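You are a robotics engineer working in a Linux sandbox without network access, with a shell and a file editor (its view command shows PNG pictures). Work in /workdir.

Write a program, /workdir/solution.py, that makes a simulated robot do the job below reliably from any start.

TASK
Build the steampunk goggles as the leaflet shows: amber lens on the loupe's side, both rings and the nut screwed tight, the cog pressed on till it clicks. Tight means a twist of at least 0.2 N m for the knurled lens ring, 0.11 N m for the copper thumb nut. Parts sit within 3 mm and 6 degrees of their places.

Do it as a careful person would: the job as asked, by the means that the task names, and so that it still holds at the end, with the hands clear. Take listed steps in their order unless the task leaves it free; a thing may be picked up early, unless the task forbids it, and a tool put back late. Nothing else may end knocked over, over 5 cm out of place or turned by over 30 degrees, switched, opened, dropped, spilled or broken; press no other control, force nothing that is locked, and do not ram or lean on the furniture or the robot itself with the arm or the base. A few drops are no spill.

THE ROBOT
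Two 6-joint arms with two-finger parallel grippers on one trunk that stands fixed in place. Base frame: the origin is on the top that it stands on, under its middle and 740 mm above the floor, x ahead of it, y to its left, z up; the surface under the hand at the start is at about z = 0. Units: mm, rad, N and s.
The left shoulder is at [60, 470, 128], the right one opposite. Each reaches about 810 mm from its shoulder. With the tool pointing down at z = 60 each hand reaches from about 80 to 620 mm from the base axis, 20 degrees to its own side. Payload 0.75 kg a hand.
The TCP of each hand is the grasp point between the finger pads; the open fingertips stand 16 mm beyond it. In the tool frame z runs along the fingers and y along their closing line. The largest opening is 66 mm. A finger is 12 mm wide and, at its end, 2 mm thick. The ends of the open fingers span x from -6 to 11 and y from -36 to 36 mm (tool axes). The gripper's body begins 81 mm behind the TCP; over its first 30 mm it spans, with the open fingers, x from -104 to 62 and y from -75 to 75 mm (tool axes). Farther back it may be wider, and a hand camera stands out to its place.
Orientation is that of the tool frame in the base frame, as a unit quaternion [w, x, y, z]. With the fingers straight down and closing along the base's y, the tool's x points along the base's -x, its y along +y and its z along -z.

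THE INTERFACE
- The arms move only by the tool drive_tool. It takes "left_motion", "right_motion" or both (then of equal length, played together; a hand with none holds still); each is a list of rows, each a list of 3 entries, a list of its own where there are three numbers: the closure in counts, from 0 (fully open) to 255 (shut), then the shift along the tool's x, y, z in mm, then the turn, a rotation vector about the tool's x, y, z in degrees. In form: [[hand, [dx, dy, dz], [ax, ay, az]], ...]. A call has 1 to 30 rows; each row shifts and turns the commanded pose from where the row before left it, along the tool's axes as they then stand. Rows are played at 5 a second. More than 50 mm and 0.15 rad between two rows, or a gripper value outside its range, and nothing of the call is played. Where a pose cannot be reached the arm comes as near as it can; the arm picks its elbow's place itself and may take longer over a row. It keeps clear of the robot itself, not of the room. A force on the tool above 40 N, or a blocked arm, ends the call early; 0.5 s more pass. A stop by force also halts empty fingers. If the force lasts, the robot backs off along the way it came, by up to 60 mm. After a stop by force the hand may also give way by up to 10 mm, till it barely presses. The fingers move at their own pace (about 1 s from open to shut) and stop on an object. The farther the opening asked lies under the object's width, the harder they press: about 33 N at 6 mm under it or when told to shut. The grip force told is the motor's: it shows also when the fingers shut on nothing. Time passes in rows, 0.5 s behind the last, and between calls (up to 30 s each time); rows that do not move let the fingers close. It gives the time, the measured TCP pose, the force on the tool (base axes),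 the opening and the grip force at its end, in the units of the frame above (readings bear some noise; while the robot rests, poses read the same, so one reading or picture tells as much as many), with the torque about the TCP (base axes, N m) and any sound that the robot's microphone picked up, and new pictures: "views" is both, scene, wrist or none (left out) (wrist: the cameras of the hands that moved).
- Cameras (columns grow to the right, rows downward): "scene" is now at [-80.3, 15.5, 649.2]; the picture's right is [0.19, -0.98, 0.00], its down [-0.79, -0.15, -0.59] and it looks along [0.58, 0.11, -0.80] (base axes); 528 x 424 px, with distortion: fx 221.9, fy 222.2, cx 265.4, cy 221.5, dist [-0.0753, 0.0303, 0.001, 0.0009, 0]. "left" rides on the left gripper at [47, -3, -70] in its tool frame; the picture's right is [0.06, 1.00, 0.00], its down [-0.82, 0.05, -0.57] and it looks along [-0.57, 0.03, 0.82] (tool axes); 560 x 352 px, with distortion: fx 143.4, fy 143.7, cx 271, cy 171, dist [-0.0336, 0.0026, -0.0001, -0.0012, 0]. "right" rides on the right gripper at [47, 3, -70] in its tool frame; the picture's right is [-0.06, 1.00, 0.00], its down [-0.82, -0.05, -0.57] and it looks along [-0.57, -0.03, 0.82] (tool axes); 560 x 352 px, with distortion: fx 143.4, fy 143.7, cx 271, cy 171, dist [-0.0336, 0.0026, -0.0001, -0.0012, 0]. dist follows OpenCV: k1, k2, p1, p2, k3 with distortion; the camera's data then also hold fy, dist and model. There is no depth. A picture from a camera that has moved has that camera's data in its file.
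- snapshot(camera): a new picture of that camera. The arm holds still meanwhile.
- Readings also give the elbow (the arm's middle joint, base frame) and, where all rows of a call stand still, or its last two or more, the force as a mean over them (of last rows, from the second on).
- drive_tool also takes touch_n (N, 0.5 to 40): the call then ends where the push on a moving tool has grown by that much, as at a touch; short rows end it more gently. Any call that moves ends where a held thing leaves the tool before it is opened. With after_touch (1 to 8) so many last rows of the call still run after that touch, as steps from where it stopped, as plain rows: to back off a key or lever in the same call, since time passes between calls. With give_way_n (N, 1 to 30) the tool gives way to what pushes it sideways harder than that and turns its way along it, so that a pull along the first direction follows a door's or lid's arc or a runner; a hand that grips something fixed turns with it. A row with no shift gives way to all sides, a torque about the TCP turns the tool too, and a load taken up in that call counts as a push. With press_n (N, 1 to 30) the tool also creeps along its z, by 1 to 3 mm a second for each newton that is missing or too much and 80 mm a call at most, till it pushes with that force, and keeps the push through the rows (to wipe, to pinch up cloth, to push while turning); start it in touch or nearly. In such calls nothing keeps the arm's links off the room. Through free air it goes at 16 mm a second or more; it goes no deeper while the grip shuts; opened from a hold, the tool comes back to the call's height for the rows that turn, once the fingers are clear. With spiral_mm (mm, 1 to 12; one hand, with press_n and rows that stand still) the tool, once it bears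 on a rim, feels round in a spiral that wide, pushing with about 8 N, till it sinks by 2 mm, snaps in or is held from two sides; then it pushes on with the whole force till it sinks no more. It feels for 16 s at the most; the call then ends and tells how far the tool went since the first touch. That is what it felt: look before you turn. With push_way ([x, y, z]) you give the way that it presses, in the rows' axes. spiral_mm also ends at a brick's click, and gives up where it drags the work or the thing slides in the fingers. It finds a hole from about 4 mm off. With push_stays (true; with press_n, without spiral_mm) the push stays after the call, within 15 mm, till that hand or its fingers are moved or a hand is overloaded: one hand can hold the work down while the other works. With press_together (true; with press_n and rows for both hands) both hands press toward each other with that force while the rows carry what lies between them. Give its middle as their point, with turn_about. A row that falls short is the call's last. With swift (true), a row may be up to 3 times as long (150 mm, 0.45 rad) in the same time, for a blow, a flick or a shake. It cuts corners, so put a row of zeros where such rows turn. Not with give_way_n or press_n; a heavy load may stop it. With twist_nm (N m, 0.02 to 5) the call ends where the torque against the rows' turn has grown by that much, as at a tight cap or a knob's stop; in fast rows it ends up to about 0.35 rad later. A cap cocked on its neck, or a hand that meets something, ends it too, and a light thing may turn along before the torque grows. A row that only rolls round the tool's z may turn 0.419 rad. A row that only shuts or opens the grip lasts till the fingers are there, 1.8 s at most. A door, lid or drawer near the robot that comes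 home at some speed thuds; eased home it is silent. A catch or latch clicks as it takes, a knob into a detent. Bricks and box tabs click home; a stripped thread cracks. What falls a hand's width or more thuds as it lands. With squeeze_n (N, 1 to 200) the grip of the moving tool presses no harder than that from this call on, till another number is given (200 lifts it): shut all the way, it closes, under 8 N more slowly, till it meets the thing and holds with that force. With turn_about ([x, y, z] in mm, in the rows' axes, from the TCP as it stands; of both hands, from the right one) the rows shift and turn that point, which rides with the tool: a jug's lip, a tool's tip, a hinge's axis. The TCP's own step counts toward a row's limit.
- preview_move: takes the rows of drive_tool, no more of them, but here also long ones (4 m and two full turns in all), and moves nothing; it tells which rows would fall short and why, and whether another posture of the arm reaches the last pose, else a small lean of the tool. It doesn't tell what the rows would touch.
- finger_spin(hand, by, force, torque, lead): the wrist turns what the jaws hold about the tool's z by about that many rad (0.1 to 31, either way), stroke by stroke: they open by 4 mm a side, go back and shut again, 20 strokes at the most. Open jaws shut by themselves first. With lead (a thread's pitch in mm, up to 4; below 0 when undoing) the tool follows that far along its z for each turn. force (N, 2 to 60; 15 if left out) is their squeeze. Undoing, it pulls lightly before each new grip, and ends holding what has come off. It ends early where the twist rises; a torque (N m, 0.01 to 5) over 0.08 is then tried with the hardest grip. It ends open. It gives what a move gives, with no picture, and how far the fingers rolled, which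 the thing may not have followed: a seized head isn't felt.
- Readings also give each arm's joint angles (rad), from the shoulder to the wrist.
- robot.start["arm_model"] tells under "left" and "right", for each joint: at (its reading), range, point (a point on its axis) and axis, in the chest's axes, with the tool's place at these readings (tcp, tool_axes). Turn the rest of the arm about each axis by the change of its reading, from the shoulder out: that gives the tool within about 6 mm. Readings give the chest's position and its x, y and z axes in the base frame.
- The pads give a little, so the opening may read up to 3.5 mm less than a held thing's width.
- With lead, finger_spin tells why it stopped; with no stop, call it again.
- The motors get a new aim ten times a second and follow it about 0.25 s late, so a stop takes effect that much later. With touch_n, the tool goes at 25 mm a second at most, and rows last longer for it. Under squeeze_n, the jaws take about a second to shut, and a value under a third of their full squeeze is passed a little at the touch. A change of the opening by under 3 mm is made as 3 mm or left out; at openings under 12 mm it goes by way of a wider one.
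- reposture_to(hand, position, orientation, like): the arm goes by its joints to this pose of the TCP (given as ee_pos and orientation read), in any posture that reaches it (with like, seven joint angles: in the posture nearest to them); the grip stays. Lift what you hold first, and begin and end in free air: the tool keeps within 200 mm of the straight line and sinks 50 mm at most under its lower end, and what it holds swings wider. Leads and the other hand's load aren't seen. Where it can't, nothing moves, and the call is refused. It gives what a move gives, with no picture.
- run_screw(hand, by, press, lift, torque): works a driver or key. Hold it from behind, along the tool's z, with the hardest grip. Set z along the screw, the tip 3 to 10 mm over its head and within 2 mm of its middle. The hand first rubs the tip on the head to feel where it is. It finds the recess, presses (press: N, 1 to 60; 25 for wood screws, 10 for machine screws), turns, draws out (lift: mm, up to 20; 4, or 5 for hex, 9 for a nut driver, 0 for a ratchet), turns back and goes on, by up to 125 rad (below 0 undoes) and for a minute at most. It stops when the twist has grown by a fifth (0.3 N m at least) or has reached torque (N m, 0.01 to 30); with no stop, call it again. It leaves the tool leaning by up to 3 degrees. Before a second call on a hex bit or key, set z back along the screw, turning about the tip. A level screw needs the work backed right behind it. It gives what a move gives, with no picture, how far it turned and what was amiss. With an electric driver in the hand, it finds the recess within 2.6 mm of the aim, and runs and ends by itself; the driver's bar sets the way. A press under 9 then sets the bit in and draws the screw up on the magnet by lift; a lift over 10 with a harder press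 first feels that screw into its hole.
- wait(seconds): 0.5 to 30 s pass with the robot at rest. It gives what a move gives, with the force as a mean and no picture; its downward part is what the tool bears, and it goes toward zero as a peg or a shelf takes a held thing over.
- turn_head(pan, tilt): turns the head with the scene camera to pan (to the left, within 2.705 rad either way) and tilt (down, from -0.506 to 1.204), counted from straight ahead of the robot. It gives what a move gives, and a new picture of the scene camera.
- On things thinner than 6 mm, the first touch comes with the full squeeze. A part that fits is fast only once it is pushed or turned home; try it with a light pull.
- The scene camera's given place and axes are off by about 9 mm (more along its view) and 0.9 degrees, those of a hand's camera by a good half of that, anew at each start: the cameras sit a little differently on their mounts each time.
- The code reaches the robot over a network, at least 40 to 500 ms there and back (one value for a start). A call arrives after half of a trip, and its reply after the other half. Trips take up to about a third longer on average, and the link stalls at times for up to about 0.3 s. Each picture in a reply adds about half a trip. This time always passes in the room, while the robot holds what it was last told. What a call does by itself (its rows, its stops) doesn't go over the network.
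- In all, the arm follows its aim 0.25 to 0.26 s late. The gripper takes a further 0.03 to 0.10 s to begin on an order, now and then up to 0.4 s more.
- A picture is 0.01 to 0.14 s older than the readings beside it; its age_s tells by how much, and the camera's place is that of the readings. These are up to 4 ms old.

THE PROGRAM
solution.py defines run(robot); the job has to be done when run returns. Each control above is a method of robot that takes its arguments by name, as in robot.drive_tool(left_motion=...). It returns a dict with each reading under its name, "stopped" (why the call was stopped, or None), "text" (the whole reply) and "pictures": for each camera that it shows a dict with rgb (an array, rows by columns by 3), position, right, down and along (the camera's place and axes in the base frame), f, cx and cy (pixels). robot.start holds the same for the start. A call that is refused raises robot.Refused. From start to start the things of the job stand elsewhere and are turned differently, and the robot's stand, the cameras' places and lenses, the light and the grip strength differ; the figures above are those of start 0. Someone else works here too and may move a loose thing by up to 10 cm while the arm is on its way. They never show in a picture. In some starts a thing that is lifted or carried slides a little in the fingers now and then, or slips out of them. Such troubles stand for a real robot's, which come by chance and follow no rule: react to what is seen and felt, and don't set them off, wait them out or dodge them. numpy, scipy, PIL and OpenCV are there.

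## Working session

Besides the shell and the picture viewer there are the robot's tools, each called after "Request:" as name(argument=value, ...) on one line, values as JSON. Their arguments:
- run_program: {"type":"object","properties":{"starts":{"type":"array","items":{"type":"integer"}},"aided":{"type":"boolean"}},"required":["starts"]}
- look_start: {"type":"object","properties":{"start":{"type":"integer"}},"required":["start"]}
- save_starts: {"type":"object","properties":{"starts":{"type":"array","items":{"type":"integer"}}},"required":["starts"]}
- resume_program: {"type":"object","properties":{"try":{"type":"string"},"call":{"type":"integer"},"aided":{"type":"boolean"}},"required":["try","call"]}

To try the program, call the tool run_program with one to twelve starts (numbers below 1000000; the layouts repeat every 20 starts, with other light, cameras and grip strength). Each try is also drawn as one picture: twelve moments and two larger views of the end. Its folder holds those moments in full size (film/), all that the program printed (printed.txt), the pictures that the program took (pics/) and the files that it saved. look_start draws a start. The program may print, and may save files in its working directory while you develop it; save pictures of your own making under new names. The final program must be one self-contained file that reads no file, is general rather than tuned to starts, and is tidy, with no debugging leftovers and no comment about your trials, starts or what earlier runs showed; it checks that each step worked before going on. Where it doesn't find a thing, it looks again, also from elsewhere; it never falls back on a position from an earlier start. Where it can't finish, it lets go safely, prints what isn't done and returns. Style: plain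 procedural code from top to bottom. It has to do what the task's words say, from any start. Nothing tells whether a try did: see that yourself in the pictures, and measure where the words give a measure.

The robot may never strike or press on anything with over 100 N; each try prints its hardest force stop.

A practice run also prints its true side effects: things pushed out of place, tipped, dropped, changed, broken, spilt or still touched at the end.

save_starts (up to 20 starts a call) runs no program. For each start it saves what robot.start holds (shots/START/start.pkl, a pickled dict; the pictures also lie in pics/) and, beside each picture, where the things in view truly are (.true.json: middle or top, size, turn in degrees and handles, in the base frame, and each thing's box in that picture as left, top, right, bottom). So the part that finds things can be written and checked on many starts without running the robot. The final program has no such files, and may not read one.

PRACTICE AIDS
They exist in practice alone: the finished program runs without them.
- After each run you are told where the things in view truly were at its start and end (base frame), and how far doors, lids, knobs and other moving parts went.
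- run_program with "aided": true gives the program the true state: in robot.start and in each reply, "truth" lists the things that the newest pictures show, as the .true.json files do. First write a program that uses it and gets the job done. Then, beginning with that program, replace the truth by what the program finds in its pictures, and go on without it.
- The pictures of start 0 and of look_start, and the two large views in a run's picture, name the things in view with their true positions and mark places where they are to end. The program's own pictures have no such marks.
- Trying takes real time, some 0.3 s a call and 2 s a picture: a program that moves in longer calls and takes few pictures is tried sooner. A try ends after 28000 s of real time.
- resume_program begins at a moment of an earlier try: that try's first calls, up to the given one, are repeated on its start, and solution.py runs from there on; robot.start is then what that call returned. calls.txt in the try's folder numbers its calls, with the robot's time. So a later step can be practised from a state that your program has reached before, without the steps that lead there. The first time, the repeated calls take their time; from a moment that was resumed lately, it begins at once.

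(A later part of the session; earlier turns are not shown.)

View /workdir/v/a.png

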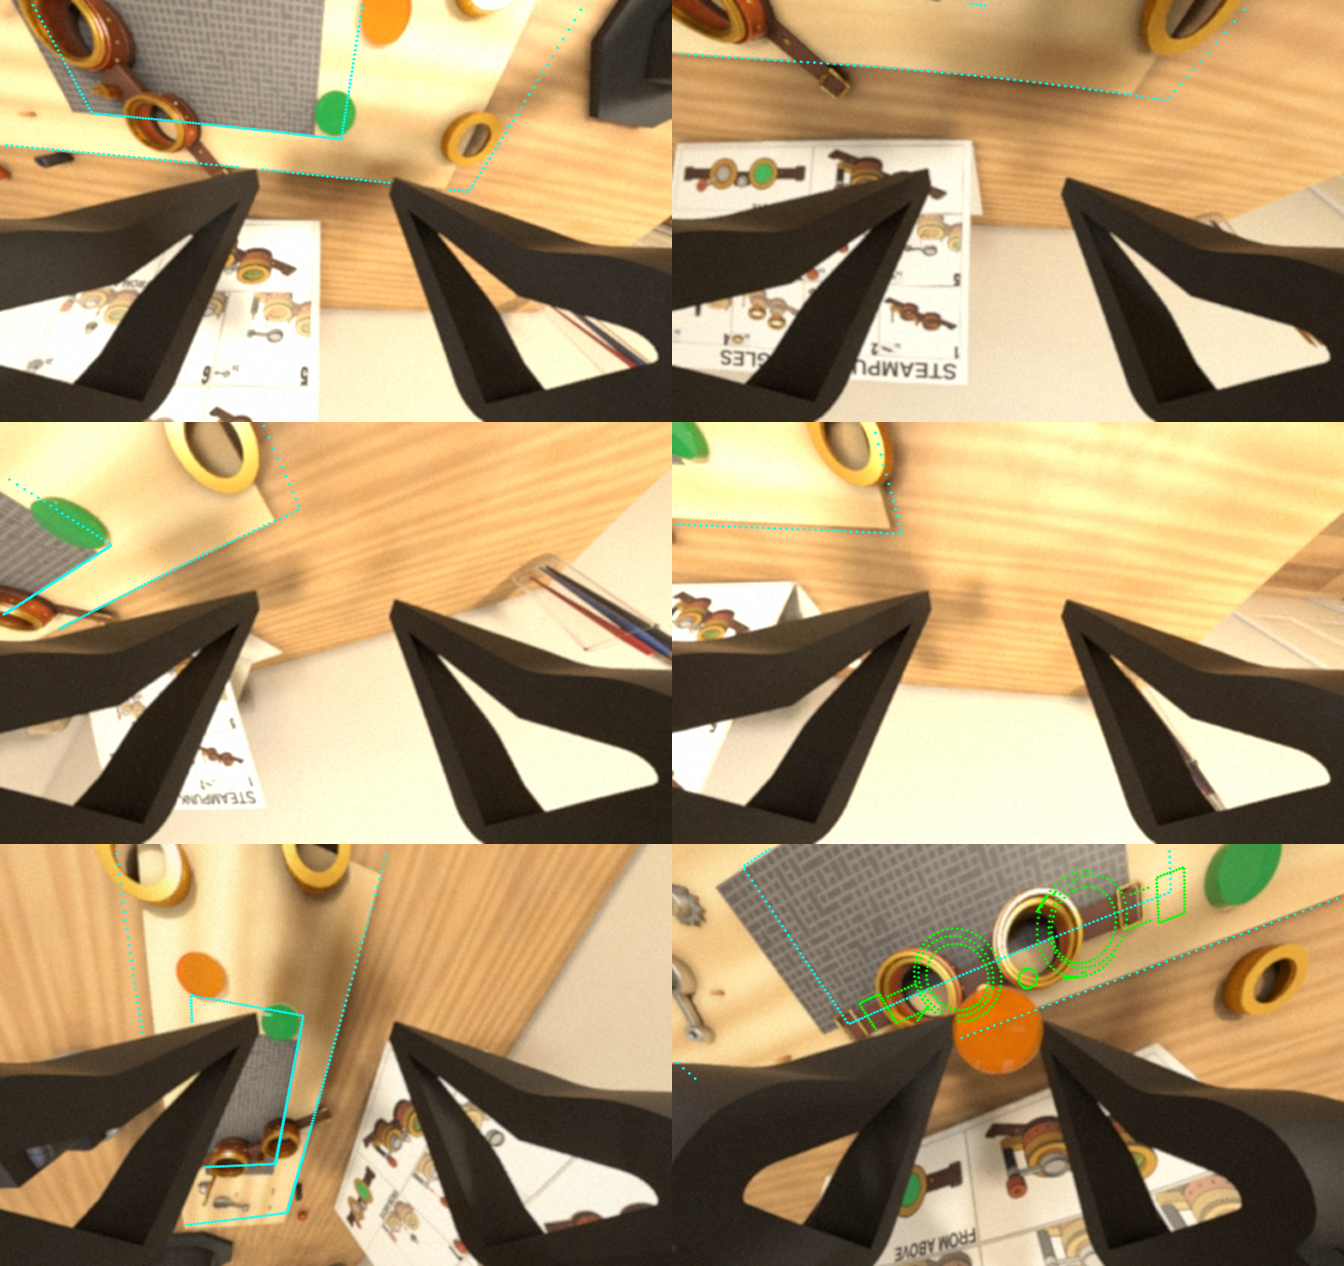

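```bash
cd /workdir && wc -l src/*.py && cat src/a_head.py src/b_arm.py
```

```text
   88 src/a_head.py
  229 src/b_arm.py
  205 src/c_edges.py
  145 src/d_calib.py
   94 src/e_shapes.py
  275 src/f_room.py
  197 src/g_find.py
  354 src/h_handle.py
   75 src/z_run.py
 1662 total
"""Builds the steampunk goggles: lenses, rings, spacer, loupe, thumb nut and cog, in the leaflet's order.

Lengths are in mm, angles in rad. A pose is a 4 x 4 matrix in the base frame. Each arm is first calibrated against
the board with its own camera; parts are located by fitting their outlines to the edges in the pictures.
"""
from types import SimpleNamespace

import cv2
import numpy as np
from scipy.ndimage import gaussian_filter1d

HANDS = ("left", "right")
SIDE = {"left": 1.0, "right": -1.0}
UP = np.array([0.0, 0.0, 1.0])
inv, norm = np.linalg.inv, np.linalg.norm

S = SimpleNamespace()  # what is known of the robot and the table; filled by run()


class Trouble(Exception):
    """A step did not work."""


# ---------------------------------------------------------------- poses

def pose(rotation=np.eye(3), position=(0, 0, 0)):
    T = np.eye(4)
    T[:3, :3], T[:3, 3] = rotation, position
    return T


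def shift(x=0.0, y=0.0, z=0.0):
    return pose(position=(x, y, z))


def turn(x=0.0, y=0.0, z=0.0):
    return pose(cv2.Rodrigues(np.array([x, y, z], float))[0])


def twist(v):
    """Pose of six numbers: a shift and a rotation vector."""
    return shift(*v[:3]) @ turn(*v[3:6])


def rotvec(T):
    R = T[:3, :3]
    axis = np.array([R[2, 1] - R[1, 2], R[0, 2] - R[2, 0], R[1, 0] - R[0, 1]]) / 2
    sine, cosine = norm(axis), (np.trace(R) - 1) / 2
    if sine < 1e-6:
        return axis if cosine > 0 else cv2.Rodrigues(R.copy())[0].ravel()
    return axis * np.arctan2(sine, cosine) / sine


def untwist(T):
    return np.r_[T[:3, 3], rotvec(T)]


def apply(T, points):
    return np.asarray(points, float) @ T[:3, :3].T + T[:3, 3]


def heading(T):
    return np.arctan2(T[1, 0], T[0, 0])


def wrap(angle):
    return (angle + np.pi) % (2 * np.pi) - np.pi


def unit(v):
    return np.asarray(v, float) / max(norm(v), 1e-9)


def lean(T):
    """Angle of a pose's z axis from the vertical, up or down."""
    return np.arccos(min(abs(T[2, 2]), 1.0))


def hand_down(position, yaw=0.0):
    """Tool pose with the fingers straight down; at yaw 0 they close along y and the camera looks ahead."""
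    return shift(*position) @ turn(z=yaw) @ pose(np.diag([-1.0, 1.0, -1.0]))


def derivative(function, x, step=1e-5):
    here = function(x)
    return here, np.array([(function(x + d) - here) / step for d in np.eye(len(x)) * step]).T


# ---------------------------------------------------------------- the arms

JOINT_LOW = np.array([-3.0, -1.7, 0.62, -3.0, 0.25, -2.95])
JOINT_HIGH = np.array([1.31, 1.2, 2.9, 3.0, 2.1, 2.95])
# Spread of what is calibrated: joint offsets, the camera's mount, the arm's foot on the table.
CALIBRATION_SPREAD = np.array([.02, .015, .015, .04, .04, .04, 5, 5, 12, .006, .006, .006, 12, 12, 4, .006, .006, .02])
FINGERTIP = 16.0  # beyond the TCP
OPEN = 66.0
WRIST = np.array([False, False, False, True, True, False])
STICKING = np.array([0.002, 0.0012, 0.003, 0, 0, 0.005])  # smaller steps than these are not asked of the joints
STIFFNESS = np.array([43.0, 265.0, 227.0, 10.0, 37.0, 10.0])  # N m / rad


def forward(hand, q):
    """Pose of the TCP as the motors read it."""
    s = -SIDE[hand]
    c, n = np.cos(q * [s, 1, 1, s, 1, s]), np.sin(q * [s, 1, 1, s, 1, s])
    about = [np.array([[c[j], 0, n[j]], [0, 1, 0], [-n[j], 0, c[j]]] if j in (1, 2, 4) else
                      [[c[j], -n[j], 0], [n[j], c[j], 0], [0, 0, 1]]) for j in range(6)]
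    upper = about[0] @ about[1]
    fore = upper @ about[2]
    end = fore @ about[3] @ about[4] @ about[5]
    return pose(end, np.array([60, 470 * SIDE[hand], 128]) + upper @ [59.55, 0, 300] + fore[:, 2] * 300
                + end[:, 2] * 199.75)


def backward(hand, T, roll=0.0):
    """Joint angles (elbow up, last joint nearest to roll) for a read pose; a pose too far gives a stretched arm."""
    s = -SIDE[hand]
    wrist = T[:3, 3] - 199.75 * T[:3, 2] - [60, 470 * SIDE[hand], 128]
    upper, bend = np.hypot(59.55, 300), np.arctan2(59.55, 300)
    elbow = np.arccos(np.clip((wrist @ wrist - upper ** 2 - 300 ** 2) / (600 * upper), -1, 1))
    raised = np.arctan2(np.hypot(*wrist[:2]), wrist[2]) - np.arctan2(300 * np.sin(elbow), upper + 300 * np.cos(elbow))
    q = np.array([s * np.arctan2(wrist[1], wrist[0]), raised - bend, elbow + bend, 0, 0, 0])
    R = forward(hand, q)[:3, :3].T @ T[:3, :3]
    q[3:] = s * np.arctan2(R[1, 2], R[0, 2]), np.arccos(np.clip(R[2, 2], -1, 1)), s * np.arctan2(R[2, 1], -R[2, 0])
    q[5] = roll + wrap(q[5] - roll)
    return q


def true_pose(hand, q, calibration=None):
    c = S.arm[hand].calibration if calibration is None else calibration
    return twist(c[12:]) @ forward(hand, q + c[:6])


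def mount(hand, calibration=None):
    """Pose of the hand's camera in the tool frame."""
    c = S.arm[hand].calibration if calibration is None else calibration
    return nominal_mount(hand) @ twist(c[6:12])


def nominal_mount(hand):
    return turn(z=-0.06 * SIDE[hand]) @ shift(47.2, 0, -70.05) @ turn(y=-0.6124) @ turn(z=np.pi / 2)


def joints_for(hand, T, roll=0.0):
    """The joint readings at which the tool truly is at T."""
    c = S.arm[hand].calibration
    return backward(hand, inv(twist(c[12:])) @ T, roll) - c[:6]


def allowed(q, slack=0.0):
    return bool(np.all(q > JOINT_LOW - slack) and np.all(q < JOINT_HIGH + slack))


def reachable(hand, T):
    return allowed(joints_for(hand, T))


def joints(hand):
    w, x, y, z = unit(S.reply[hand + "_orientation"])
    half = np.arctan2(norm([x, y, z]), w)
    T = twist(np.r_[S.reply[hand + "_ee_pos"], unit([x, y, z]) * 2 * half])
    return backward(hand, T, S.reply[hand + "_joint angles"][6])


def tool(hand):
    return true_pose(hand, joints(hand))


def opening(hand):
    return S.reply[hand + "_gripper_width"]


def roll_torque(hand):
    """Torque with which the hand turns clockwise about its own axis, the joint's friction included."""
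    return -np.dot(S.reply[hand + "_ft_torque"], forward(hand, joints(hand))[:3, 2])


def call(name, **arguments):
    S.reply = getattr(S.robot, name)(**arguments)
    S.heard += " ".join(line for line in S.reply["text"].splitlines() if line.startswith("heard"))
    return S.reply


def rows_through(hand, path):
    """drive_tool rows that lead the commanded pose through a path of joint angles."""
    arm, rows = S.arm[hand], []
    for q in path:
        start, span = arm.aim, q - arm.aim
        here = forward(hand, start)
        length = sum(norm(forward(hand, start + span * (k + 1) / 4)[:3, 3] - forward(hand, start + span * k / 4)[:3, 3])
                     for k in range(4))
        angle = norm(rotvec(inv(here) @ forward(hand, start + span / 20))) * 20
        count = int(max(1, np.ceil(length / (20 if arm.holding else 38)), np.ceil(angle / (0.3 if norm(span[:5]) < 1e-9 else 0.125))))
        for k in range(count):
            there = forward(hand, start + span * (k + 1) / count)
            step = untwist(inv(here) @ there)
            rows.append([arm.closure, step[:3].tolist(), np.degrees(step[3:]).tolist()])
            here = there
        arm.aim = q.copy()
    return rows


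def drive(hand, path, **options):
    """Plays a path of joint angles. Returns why it ended early, or None."""
    rows = rows_through(hand, path)
    for first in range(0, len(rows), 30):
        reply = call("drive_tool", **{hand + "_motion": rows[first:first + 30]}, **options)
        early = reply["stopped"] or ("out of reach" if "out of reach" in reply["text"] else None)
        if early:
            S.arm[hand].aim, S.arm[hand].adrift = joints(hand), True
            return early
    return None


def line_to(hand, target):
    """Joint path along which the TCP goes straight from the commanded pose to the target's joint angles."""
    start = S.arm[hand].aim
    a, b = forward(hand, start)[:3, 3], forward(hand, target)[:3, 3]
    count = int(max(1, np.ceil(norm(b - a) / 34)))
    path = []
    for t in np.arange(1, count) / count:
        between = start + t * (target - start)
        path.append(backward(hand, pose(forward(hand, between)[:3, :3], a + t * (b - a)), between[5]))
    return path + [target]


def move(hand, T):
    """Goes straight to about T."""
    arm, before = S.arm[hand], joints(hand)
    target = joints_for(hand, T)
    early = drive(hand, line_to(hand, target + friction_lead(arm, np.sign(target - before))))
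    if early:
        raise Trouble(f"the {hand} hand was held up: {early}")


def anchor(hand):
    """Makes the commanded pose known exactly, by giving it once in absolute terms. For free air only."""
    arm = S.arm[hand]
    q = joints(hand) + friction_lead(arm, np.zeros(6))
    T = forward(hand, q)
    half = rotvec(T) / 2
    call("reposture_to", hand=hand, position=T[:3, 3].tolist(), like=np.insert(q, 2, 0).tolist(),
         orientation=[float(np.cos(norm(half)))] + (unit(half) * np.sin(norm(half))).tolist())
    arm.aim, arm.adrift = q, False


def friction_lead(arm, way):
    """How far the command has to lie beyond each joint to move it in the given direction, or to let it rest."""
    return np.where(way > 0, arm.lead[1], np.where(way < 0, arm.lead[0], arm.lead.mean(axis=0)))


def miss(hand, T):
    """Shift and turn, in the base frame, from the fingertips to where they would be with the tool at T."""
    here = tool(hand)
    return apply(T, [0, 0, FINGERTIP]) - apply(here, [0, 0, FINGERTIP]), rotvec(T @ inv(here))


def steer(hand, T, push=0.0, free=True, **options):
    """One servo step toward T, pushing down with some newtons.

    The stiff joints are led on by their friction, which is learnt in free air; the wrist makes up for what they
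    are too sticky to do. A small roll and back keeps the robot from passing over a tiny step.
    """
    arm, before = S.arm[hand], joints(hand)
    target = joints_for(hand, T, before[5])
    way = np.sign(target - before) * (abs(target - before) > STICKING)
    if push:
        way[1] = 1
    expected = np.where((way != 0) | WRIST, target, before)
    tip, J = derivative(lambda q: apply(true_pose(hand, q), [0, 0, FINGERTIP]), expected)
    expected[WRIST] += np.linalg.lstsq(J[:, WRIST], apply(T, [0, 0, FINGERTIP]) - tip, rcond=None)[0]
    load = np.array([0, push, max(push - 3, 0), push, push, 0]) * -J[2] / 1000
    command = expected + friction_lead(arm, way * ~WRIST) + load / STIFFNESS
    early = drive(hand, [command + [0, 0, 0, 0, 0, 0.03 * SIDE[hand]], command, command], **options)
    if free and not early:
        short = 0.4 * np.clip(expected - joints(hand), -0.008, 0.008)
        arm.lead += np.array([(way < 0) | WRIST, (way > 0) | WRIST]) * short
        arm.lead[1] = np.clip(arm.lead[1], arm.lead[0], arm.lead[0] + 0.04)
    return early


def settle(hand, T, across=1.0, up=1.5, tries=10):
    """Brings the tool to T in free air. Tells whether it got within the tolerances."""
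    if norm(miss(hand, T)[0]) > 12 or norm(miss(hand, T)[1]) > 0.1:
        move(hand, T)
    for _ in range(tries):
        gap, angle = miss(hand, T)
        if norm(gap[:2]) < across and abs(gap[2]) < up and norm(angle) < 0.025:
            return True
        early = steer(hand, T)
        if early:
            raise Trouble(f"the {hand} hand was held up: {early}")
    return False


def lower(hand, T, limit):
    """Goes straight down to T step by step, pushing with up to limit N where it is held up. Gives the height left."""
    push = 0.0
    left = depth = -miss(hand, T)[0][2]
    for _ in range(80):
        if left < 0.4 or push > limit:
            break
        step = np.clip(0.5 * min(depth - left - 2, left - 2), 1.5, 6) if push < 1.5 else 1.5
        if steer(hand, shift(z=max(left - step, 0)) @ T, push, free=False):
            break
        sunk = left + miss(hand, T)[0][2]
        left -= sunk
        push = push + 1 + 0.3 * push if sunk < 0.35 else max(push - 0.7 * sunk, 0)
    return left


def grip(hand, width, **options):
    """Sets the opening while the arm stands still."""
    S.arm[hand].closure = int(np.clip(round(255 * (1 - width / OPEN)), 0, 255))
    drive(hand, [S.arm[hand].aim] * 2, **options)
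```

```bash
cd /workdir && cat src/c_edges.py src/d_calib.py
```

```text
# ---------------------------------------------------------------- pictures and edges
# An edge sample is a row of nine numbers: a point, its tangent (the inside lies to the left), and the weights of
# red, green and blue by which the outside is brighter (zeros: any step in colour counts).

def project(view, points):
    """Pixels of points given in the camera's frame."""
    depth = np.maximum(points[..., 2], 1e-3)
    x, y = points[..., 0] / depth, points[..., 1] / depth
    k1, k2, p1, p2, k3 = view.distortion
    r = np.minimum(x * x + y * y, 9.0)
    radial = 1 + r * (k1 + r * (k2 + r * k3))
    return np.stack([view.fx * (x * radial + 2 * p1 * x * y + p2 * (r + 2 * x * x)) + view.cx,
                     view.fy * (y * radial + p1 * (r + 2 * y * y) + 2 * p2 * x * y) + view.cy], axis=-1)


def sample(image, pixels, method=cv2.INTER_LINEAR):
    grid = np.clip(pixels, -50, 2000).astype(np.float32)
    found = cv2.remap(image, grid.reshape(len(grid), -1, 2), None, method)
    return found.reshape(pixels.shape[:-1] + image.shape[2:])


def slopes(rgb, blur):
    smooth = cv2.GaussianBlur(rgb, (0, 0), blur)
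    return cv2.Scharr(smooth, -1, 1, 0) / 32, cv2.Scharr(smooth, -1, 0, 1) / 32


def make_view(picture, hand=None):
    u, _, vt = np.linalg.svd(np.column_stack([picture["right"], picture["down"], picture["along"]]))
    rgb = picture["rgb"].astype(np.float32)
    view = SimpleNamespace(rgb=rgb, fine=slopes(rgb, 0.6), coarse=slopes(rgb, 2.5), hand=hand,
                           fx=picture["f"], fy=picture.get("fy", picture["f"]), cx=picture["cx"], cy=picture["cy"],
                           distortion=picture.get("dist", np.zeros(5)), pose=pose(u @ vt, picture["position"]),
                           clear=np.pad(np.ones(np.array(rgb.shape[:2]) - 6, np.uint8), 3))
    if hand:
        view.q = backward(hand, view.pose @ inv(nominal_mount(hand)))
        view.opening = opening(hand)
        update_view(view)
    return view


def update_view(view):
    """Gives a hand's picture its calibrated pose and masks the fingers."""
    view.tool = true_pose(view.hand, view.q)
    view.pose = view.tool @ mount(view.hand)
    view.open = np.pad(np.ones(np.array(view.rgb.shape[:2]) - 6, np.uint8), 3)
    view.clear = view.open.copy()
    for side in (1, -1):
        rim = (FINGER_RIM + [0, view.opening / 2, 0]) * [1, side, 1]
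        pixels = project(view, apply(inv(mount(view.hand)), rim))
        edge = view.cx + 400 * side
        cover(view, np.vstack([[[edge, pixels[0, 1] - 10]], pixels, [[pixels[-1, 0], 400], [edge, 400]]]))
    view.clear[325:] = 0


def cover(view, polygon, margin=2):
    corners = [np.round(polygon).astype(np.int32)]
    cv2.fillPoly(view.clear, corners, 0)
    cv2.polylines(view.clear, corners, True, 0, 2 * margin + 1)


def snapshot(hand):
    reply = S.robot.snapshot(camera=hand)
    return make_view(reply["pictures"][hand], hand)


def straight(a, b, spacing=2.0, brighter=(0, 0, 0)):
    a, b = np.array(a, float), np.array(b, float)
    count = max(2, int(norm(b - a) / spacing))
    points = a + ((np.arange(count) + 0.5) / count)[:, None] * (b - a)
    return np.column_stack([points, np.tile(np.r_[unit(b - a), brighter], (count, 1))])


def circle(radius, z, x=0.0, y=0.0, brighter=(0, 0, 0)):
    count = int(12 + 1.8 * radius)
    a = np.arange(count) * 2 * np.pi / count
    return np.column_stack([x + radius * np.cos(a), y + radius * np.sin(a), np.full(count, z),
                            -np.sin(a), np.cos(a), np.zeros(count), np.tile(brighter, (count, 1))])


def rectangle(half_x, half_y, z, spacing, brighter=(0, 0, 0)):
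    corners = [(half_x, half_y, z), (-half_x, half_y, z), (-half_x, -half_y, z), (half_x, -half_y, z)]
    return np.vstack([straight(corners[k], corners[(k + 1) % 4], spacing, brighter) for k in range(4)])


def outline(shape, eye):
    """The edge samples of a shape that an eye in its frame can see. A tube with a bore below zero ends in a dome."""
    edges = [shape.edges]
    for x, y, radius, inner, low, high in shape.tubes:
        toward = eye[:2] - [x, y]
        if inner < 0:
            ray = unit(eye - [x, y, high])
            level = unit(np.cross(UP, ray))
            axes, arc = np.array([level, np.cross(ray, level), ray]), circle(radius, 0)
            arc = np.column_stack([arc[:, :3] @ axes + [x, y, high], arc[:, 3:6] @ axes, arc[:, 6:]])
            edges.append(arc[arc[:, 2] > high - 1])
        if high - low > 4.5 and norm(toward) > radius:
            for side in (1, -1):
                a = np.arctan2(toward[1], toward[0]) + side * np.arccos(radius / norm(toward))
                foot = [x + radius * np.cos(a), y + radius * np.sin(a)]
                edges.append(straight(foot + [low], foot + [high], 1.5)[::side] * [1, 1, 1, side, side, side, 1, 1, 1])
    edges = np.vstack(edges)
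    return edges[~hidden(shape.tubes, edges[:, :3], eye)]


def hidden(tubes, points, eye):
    """Which points lie behind one of the upright tubes (x, y, outer radius, inner radius, low, high)."""
    behind = np.zeros(len(points), bool)
    ray = eye - points
    rise = np.where(abs(ray[:, 2]) < 1e-6, 1e-6, ray[:, 2])
    for x, y, outer, inner, low, high in tubes:
        ends = np.sort([(low + 0.2 - points[:, 2]) / rise, (high - 0.2 - points[:, 2]) / rise], axis=0).clip(0, 1)
        start = points[:, :2] - [x, y]
        closest = np.clip(-(start * ray[:, :2]).sum(1) / (ray[:, :2] ** 2).sum(1), ends[0], ends[1])
        near, first, last = (norm(start + t[:, None] * ray[:, :2], axis=1) for t in (closest, ends[0], ends[1]))
        behind |= (ends[1] > ends[0]) & (near < outer - 0.25) & (np.maximum(first, last) > inner + 0.25)
    return behind


def in_picture(view, T, edges):
    """Pixels, outward normals and visibility of edge samples under one or many poses in the camera's frame."""
    turned = np.swapaxes(T[..., :3, :3], -1, -2)
    points = edges[:, :3] @ turned + T[..., None, :3, 3]
    pixels = project(view, points)
    tangent = project(view, points + 0.05 * edges[:, 3:6] @ turned) - pixels
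    tangent /= norm(tangent, axis=-1, keepdims=True) + 1e-12
    seen = (sample(view.clear, pixels, cv2.INTER_NEAREST) > 0) & (norm(points[..., :2], axis=-1) < 2.8 * points[..., 2])
    return pixels, tangent[..., ::-1] * [-1, 1], seen


def contrast(gradient, pixels, normals, brighter):
    """Steepness of the step in colour across the edges."""
    step = sample(gradient[0], pixels) * normals[..., :1] + sample(gradient[1], pixels) * normals[..., 1:]
    return np.where(brighter.any(axis=-1), (step * brighter).sum(-1).clip(0), norm(step, axis=-1))


def evidence(view, poses, edges, coarse, strong):
    """How well the picture bears out the edges under each of many poses in the camera's frame."""
    pixels, normals, seen = in_picture(view, poses, edges)
    steep = contrast(view.coarse if coarse else view.fine, pixels, normals, edges[:, 6:])
    return (seen * steep / (steep + strong * (0.35 if coarse else 1))).sum(-1) / (seen.sum(-1) + 0.15 * len(edges))


def match(view, T, edges, reach, strong):
    """Looks for the picture's edge along each sample's normal. Gives samples, pixels found, normals, weights."""
    pixels, normals, seen = in_picture(view, T, edges)
    edges, pixels, normals = edges[seen], pixels[seen], normals[seen]
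    if not len(edges):
        return edges, pixels, normals, np.zeros(0)
    offsets = np.arange(-reach - 1, reach + 1.1, 0.5)
    track = pixels[:, None] + offsets[:, None] * normals[:, None]
    steep = contrast(view.fine, track, normals[:, None], edges[:, None, 6:])
    steep = gaussian_filter1d(steep, 2.5 if reach > 5 else 0.8, axis=1)
    peak = np.pad((steep[:, 1:-1] > steep[:, :-2]) & (steep[:, 1:-1] >= steep[:, 2:]), ((0, 0), (1, 1)))
    merit = peak * sample(view.clear, track, cv2.INTER_NEAREST) * steep * np.exp(-(offsets / reach) ** 2)
    best, rows = merit.argmax(axis=1).clip(1, len(offsets) - 2), np.arange(len(edges))
    a, b, c = steep[rows, best - 1], steep[rows, best], steep[rows, best + 1]
    offset = offsets[best] + 0.5 * np.clip(0.5 * (a - c) / np.minimum(a - 2 * b + c, -1e-6), -1, 1)
    return edges, pixels + offset[:, None] * normals, normals, (merit.max(axis=1) > 0) * b * b / (b * b + strong ** 2)


def fit(views, shape, relative, covariance, start, reaches):
    """Refines x so that the shape, at the poses relative(x) in the views' camera frames, lies on their edges."""
    x, prior = np.array(start, float), inv(covariance)
    for reach in reaches:
        matches = [match(view, T, outline(shape, inv(T)[:3, 3]), reach, shape.strong)
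                   for view, T in zip(views, relative(x))]
        weight = np.concatenate([m[3] for m in matches])

        def distances(v):
            return np.concatenate([((project(view, apply(T, m[0][:, :3])) - m[1]) * m[2]).sum(1)
                                   for view, T, m in zip(views, relative(v), matches)])
        scale = max(0.15 * reach, 0.4)
        off, J = derivative(distances, x)
        for _ in range(4):
            w = weight / (1 + (off / scale) ** 2) / (2 * scale) ** 2
            information = J.T @ (w[:, None] * J)
            step = -np.linalg.solve(information + prior, J.T @ (w * off) + prior @ x)
            x, off = x + step, off + J @ step
    support = (weight / (1 + (off / 0.7) ** 4)).sum()
    return SimpleNamespace(x=x, information=information, support=support, quality=support / max(len(weight), 20),
                           surprise=x @ prior @ x)


def locate(views, shape, relative, covariance, guesses=200, refined=3):
    """Like fit, but from the best of many guesses that are drawn with the covariance."""
    draws = S.random.multivariate_normal(np.zeros(len(covariance)), covariance, guesses)
    draws[0] = 0
    poses = np.array([relative(x) for x in draws])
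    score, scatter = 0, 0
    for k, view in enumerate(views):
        edges = outline(shape, inv(poses[0, k])[:3, 3])
        pixels, _, seen = in_picture(view, poses[:20, k], edges)
        scatter = max(scatter, np.median(norm(pixels[1:] - pixels[0], axis=-1)[:, seen[0]]) if seen[0].any() else 0)
        score = score + evidence(view, poses[:, k], edges, scatter > shape.blurred_from, shape.strong)
    reaches = [r for r in (16, 10, 6, 4) if r < min(scatter, shape.widest_reach)] + [3, 2, 1.5, 1.5]
    starts = draws[np.argsort(-score)[:refined]]
    return max((fit(views, shape, relative, covariance, x, reaches) for x in starts),
               key=lambda found: found.quality - 0.002 * found.surprise)


def make_shape(edges, tubes=(), strong=15.0, blurred_from=6.0, widest_reach=5.0):
    return SimpleNamespace(edges=np.vstack(edges), tubes=list(tubes), strong=strong, blurred_from=blurred_from,
                           widest_reach=widest_reach)


# ---------------------------------------------------------------- calibration against the board

BOARD_HALF, BOARD_TOP = np.array([100.0, 310.0]), 9.0
MAT_HALF, MAT_TOP = np.array([55.0, 130.0]), 10.0
BOARD = make_shape([rectangle(*BOARD_HALF, BOARD_TOP, 6, (-0.4, -1.6, -1.2)),
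                    rectangle(*MAT_HALF, MAT_TOP, 3, (0.5, 0.4, 0.1))], strong=8, blurred_from=3, widest_reach=20)
# A finger's outline as its camera sees it, with y from the finger's inner face: from the back, over the tip, inward.
FINGER_RIM = np.array([[22, 26, -45], [15.3, 12.8, -15], [9, 0.1, 15], [-2.3, 0.2, 13], [-22.8, 5.9, -42], [-40, 8, -70]])
# Where a hand looks from: ahead of the board's middle, outward, up; yaw toward the middle, pitch, roll outward (degrees).
STATIONS = np.array([(40, 110, 150, 0, 0, 0), (70, 130, 150, 0, 25, 0), (70, 300, 150, 25, 25, 0), (80, 390, 140, 0, 8, 0),
                     (0, 300, 150, 0, -10, 0), (20, 270, 150, 80, 0, -10), (30, 130, 140, 80, 10, 12),
                     (20, 60, 135, 0, -14, -10), (40, 70, 130, -60, 0, -12), (40, 20, 120, 20, 8, -8)])
SURVEY_SHIFTS = ((0, 0, 0), (-15, 35, 0), (10, -25, 15), (-30, 60, -5))


def finger_shape(width):
    edges = []
    for side in (1, -1):
        back, tip, pad, root = (FINGER_RIM[1:5] + [0, width / 2, 0]) * [1, side, 1]
        for a, b in ((back, tip), (pad, root)):
            edges.append(straight(*(a, b)[::side], 1.5, (0.4, 0.4, 0.2)))
    return make_shape(edges, strong=12, blurred_from=3, widest_reach=20)


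def find_board(view, known):
    """Pose of the board, if not yet known, from the scene camera, whose picture is given a pose that agrees with it."""
    guesses = np.array([shift(x, y) @ turn(z=yaw) for x in range(110, 400, 10) for y in range(-180, 181, 10)
                        for yaw in np.radians(np.arange(-16, 17, 4))])
    score = np.concatenate([evidence(view, inv(view.pose) @ batch, BOARD.edges[::3], True, BOARD.strong)
                            for batch in np.array_split(guesses, 10)])
    spread = np.diag(np.array([15, 15, 20, 0.03, 0.03, 0.05]) ** 2)
    best = None
    for guess in guesses[np.argsort(-score)[:4]]:
        found = fit([view], BOARD, lambda x: [inv(view.pose) @ guess @ twist(x)], spread, np.zeros(6), (8, 6, 4, 3, 2, 2))
        if best is None or found.quality > best[0]:
            best = found.quality, guess @ twist(found.x)
    if best[0] < 0.35:
        return None
    eye, seen = view.pose[:3, 3], best[1]
    board = shift(*(eye + (seen[:3, 3] - eye) * eye[2] / (eye[2] - seen[2, 3]))) @ turn(z=heading(seen))
    board = board if known is None else known
    view.pose = board @ inv(seen) @ view.pose
    return board


def predicted(hand, sighting, calibration):
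    """The camera's pose under a calibration: in the base frame for a sighting of the board, else in the tool's."""
    if sighting.q is None:
        return mount(hand, calibration)
    return true_pose(hand, sighting.q, calibration) @ mount(hand, calibration)


def recalibrate(hand):
    arm = S.arm[hand]

    def misfit(z):
        return np.concatenate([s.scale @ untwist(inv(s.pose) @ predicted(hand, s, z * CALIBRATION_SPREAD))
                               for s in arm.sightings])
    z = arm.calibration / CALIBRATION_SPREAD
    off, J = derivative(misfit, z, 1e-4)
    for tolerance in (30, 10, 3, 3):
        w = np.repeat(1 / (1 + (off.reshape(-1, 6) ** 2).mean(1) / tolerance ** 2), 6)
        information = J.T @ (w[:, None] * J) + np.eye(len(z))
        z = z - np.linalg.solve(information, J.T @ (w * off) + z)
        off = misfit(z)
    arm.calibration = z * CALIBRATION_SPREAD
    arm.doubt = inv(information) * np.outer(CALIBRATION_SPREAD, CALIBRATION_SPREAD)
    arm.agreeing = sum(s.q is not None and e < 2.5 for s, e in zip(arm.sightings, np.sqrt((off.reshape(-1, 6) ** 2).mean(1))))


def sight(view, fingers=False):
    """Measures where a hand's camera is, on the board or on the fingers, and improves the arm's calibration."""
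    hand, arm = view.hand, S.arm[view.hand]
    sighting = SimpleNamespace(q=None if fingers else view.q)
    expected = predicted(hand, sighting, arm.calibration)
    _, J = derivative(lambda c: untwist(inv(expected) @ predicted(hand, sighting, c)), arm.calibration)
    floor = np.diag(np.array([0.3, 0.3, 0.3, 0.0015, 0.0015, 0.0015]) ** 2)
    if fingers:
        view.clear = view.open
    shape, place = (finger_shape(view.opening), np.eye(4)) if fingers else (BOARD, S.board)
    found = locate([view], shape, lambda x: [inv(expected @ twist(x)) @ place], 2 * J @ arm.doubt @ J.T + 9 * floor)
    good = found.quality > 0.5 and found.support > 50
    if good:
        sighting.pose = expected @ twist(found.x)
        noise = inv(found.information + 1e-6 * np.eye(6)) + floor
        sighting.scale = np.linalg.cholesky(inv(noise)).T
        arm.sightings.append(sighting)
        recalibrate(hand)
    update_view(view)
    return good


def new_arm(hand):
    return SimpleNamespace(aim=joints(hand), closure=0, calibration=np.zeros(18), doubt=np.diag(CALIBRATION_SPREAD ** 2),
                           sightings=[], agreeing=0, holding=None, gripped=None, held=None, pressing=False, adrift=True,
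                           lead=np.array([[-.005, -.030, -.015, 0, 0, -.005], [.006, -.005, -.003, 0, 0, .005]]))


def park(hand):
    """Takes a hand up and to its own side, out of the way of the other and of the scene camera."""
    here = tool(hand)
    if here[2, 3] < 110:
        move(hand, shift(z=120 - here[2, 3]) @ here)
    move(hand, hand_down([270, 450 * SIDE[hand], 220]))
    if S.arm[hand].adrift:
        anchor(hand)


def scene_view():
    """A picture of the scene camera; the first one also finds the board, on which all else is measured."""
    for pan in (0.0, 0.2, -0.2):
        view = make_view(call("turn_head", pan=pan, tilt=1.1)["pictures"]["scene"])
        board = find_board(view, S.board)
        if board is not None:
            S.board = board
            return view
    raise Trouble("the board is not found")


def survey(hand, offset):
    """Pictures of the hand's half of the table from varied postures; they also calibrate the arm."""
    side, views = SIDE[hand], []
    for ahead, outward, height, yaw, pitch, roll in STATIONS + np.r_[offset, 0, 0, 0]:
        position = [max(S.board[0, 3], 190) + ahead, side * outward, height]
        leaning = turn(y=-np.radians(pitch)) @ turn(x=side * np.radians(roll))
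        T = shift(*position) @ leaning @ hand_down([0, 0, 0], -side * np.radians(yaw))
        if not reachable(hand, T):
            continue
        move(hand, T)
        views.append(snapshot(hand))
        if len(views) <= 4 and not S.surveys:
            sight(views[-1], fingers=True)
        sight(views[-1])
    for view in views:
        if not any(s.q is view.q for s in S.arm[hand].sightings):
            sight(view)
    for view in views:
        update_view(view)
    return views


def begin(robot):
    S.robot, S.reply, S.random = robot, robot.start, np.random.default_rng(0)
    S.board, S.wood, S.heard, S.surveys = None, {}, "", 0
    S.arm = {hand: new_arm(hand) for hand in HANDS}
```

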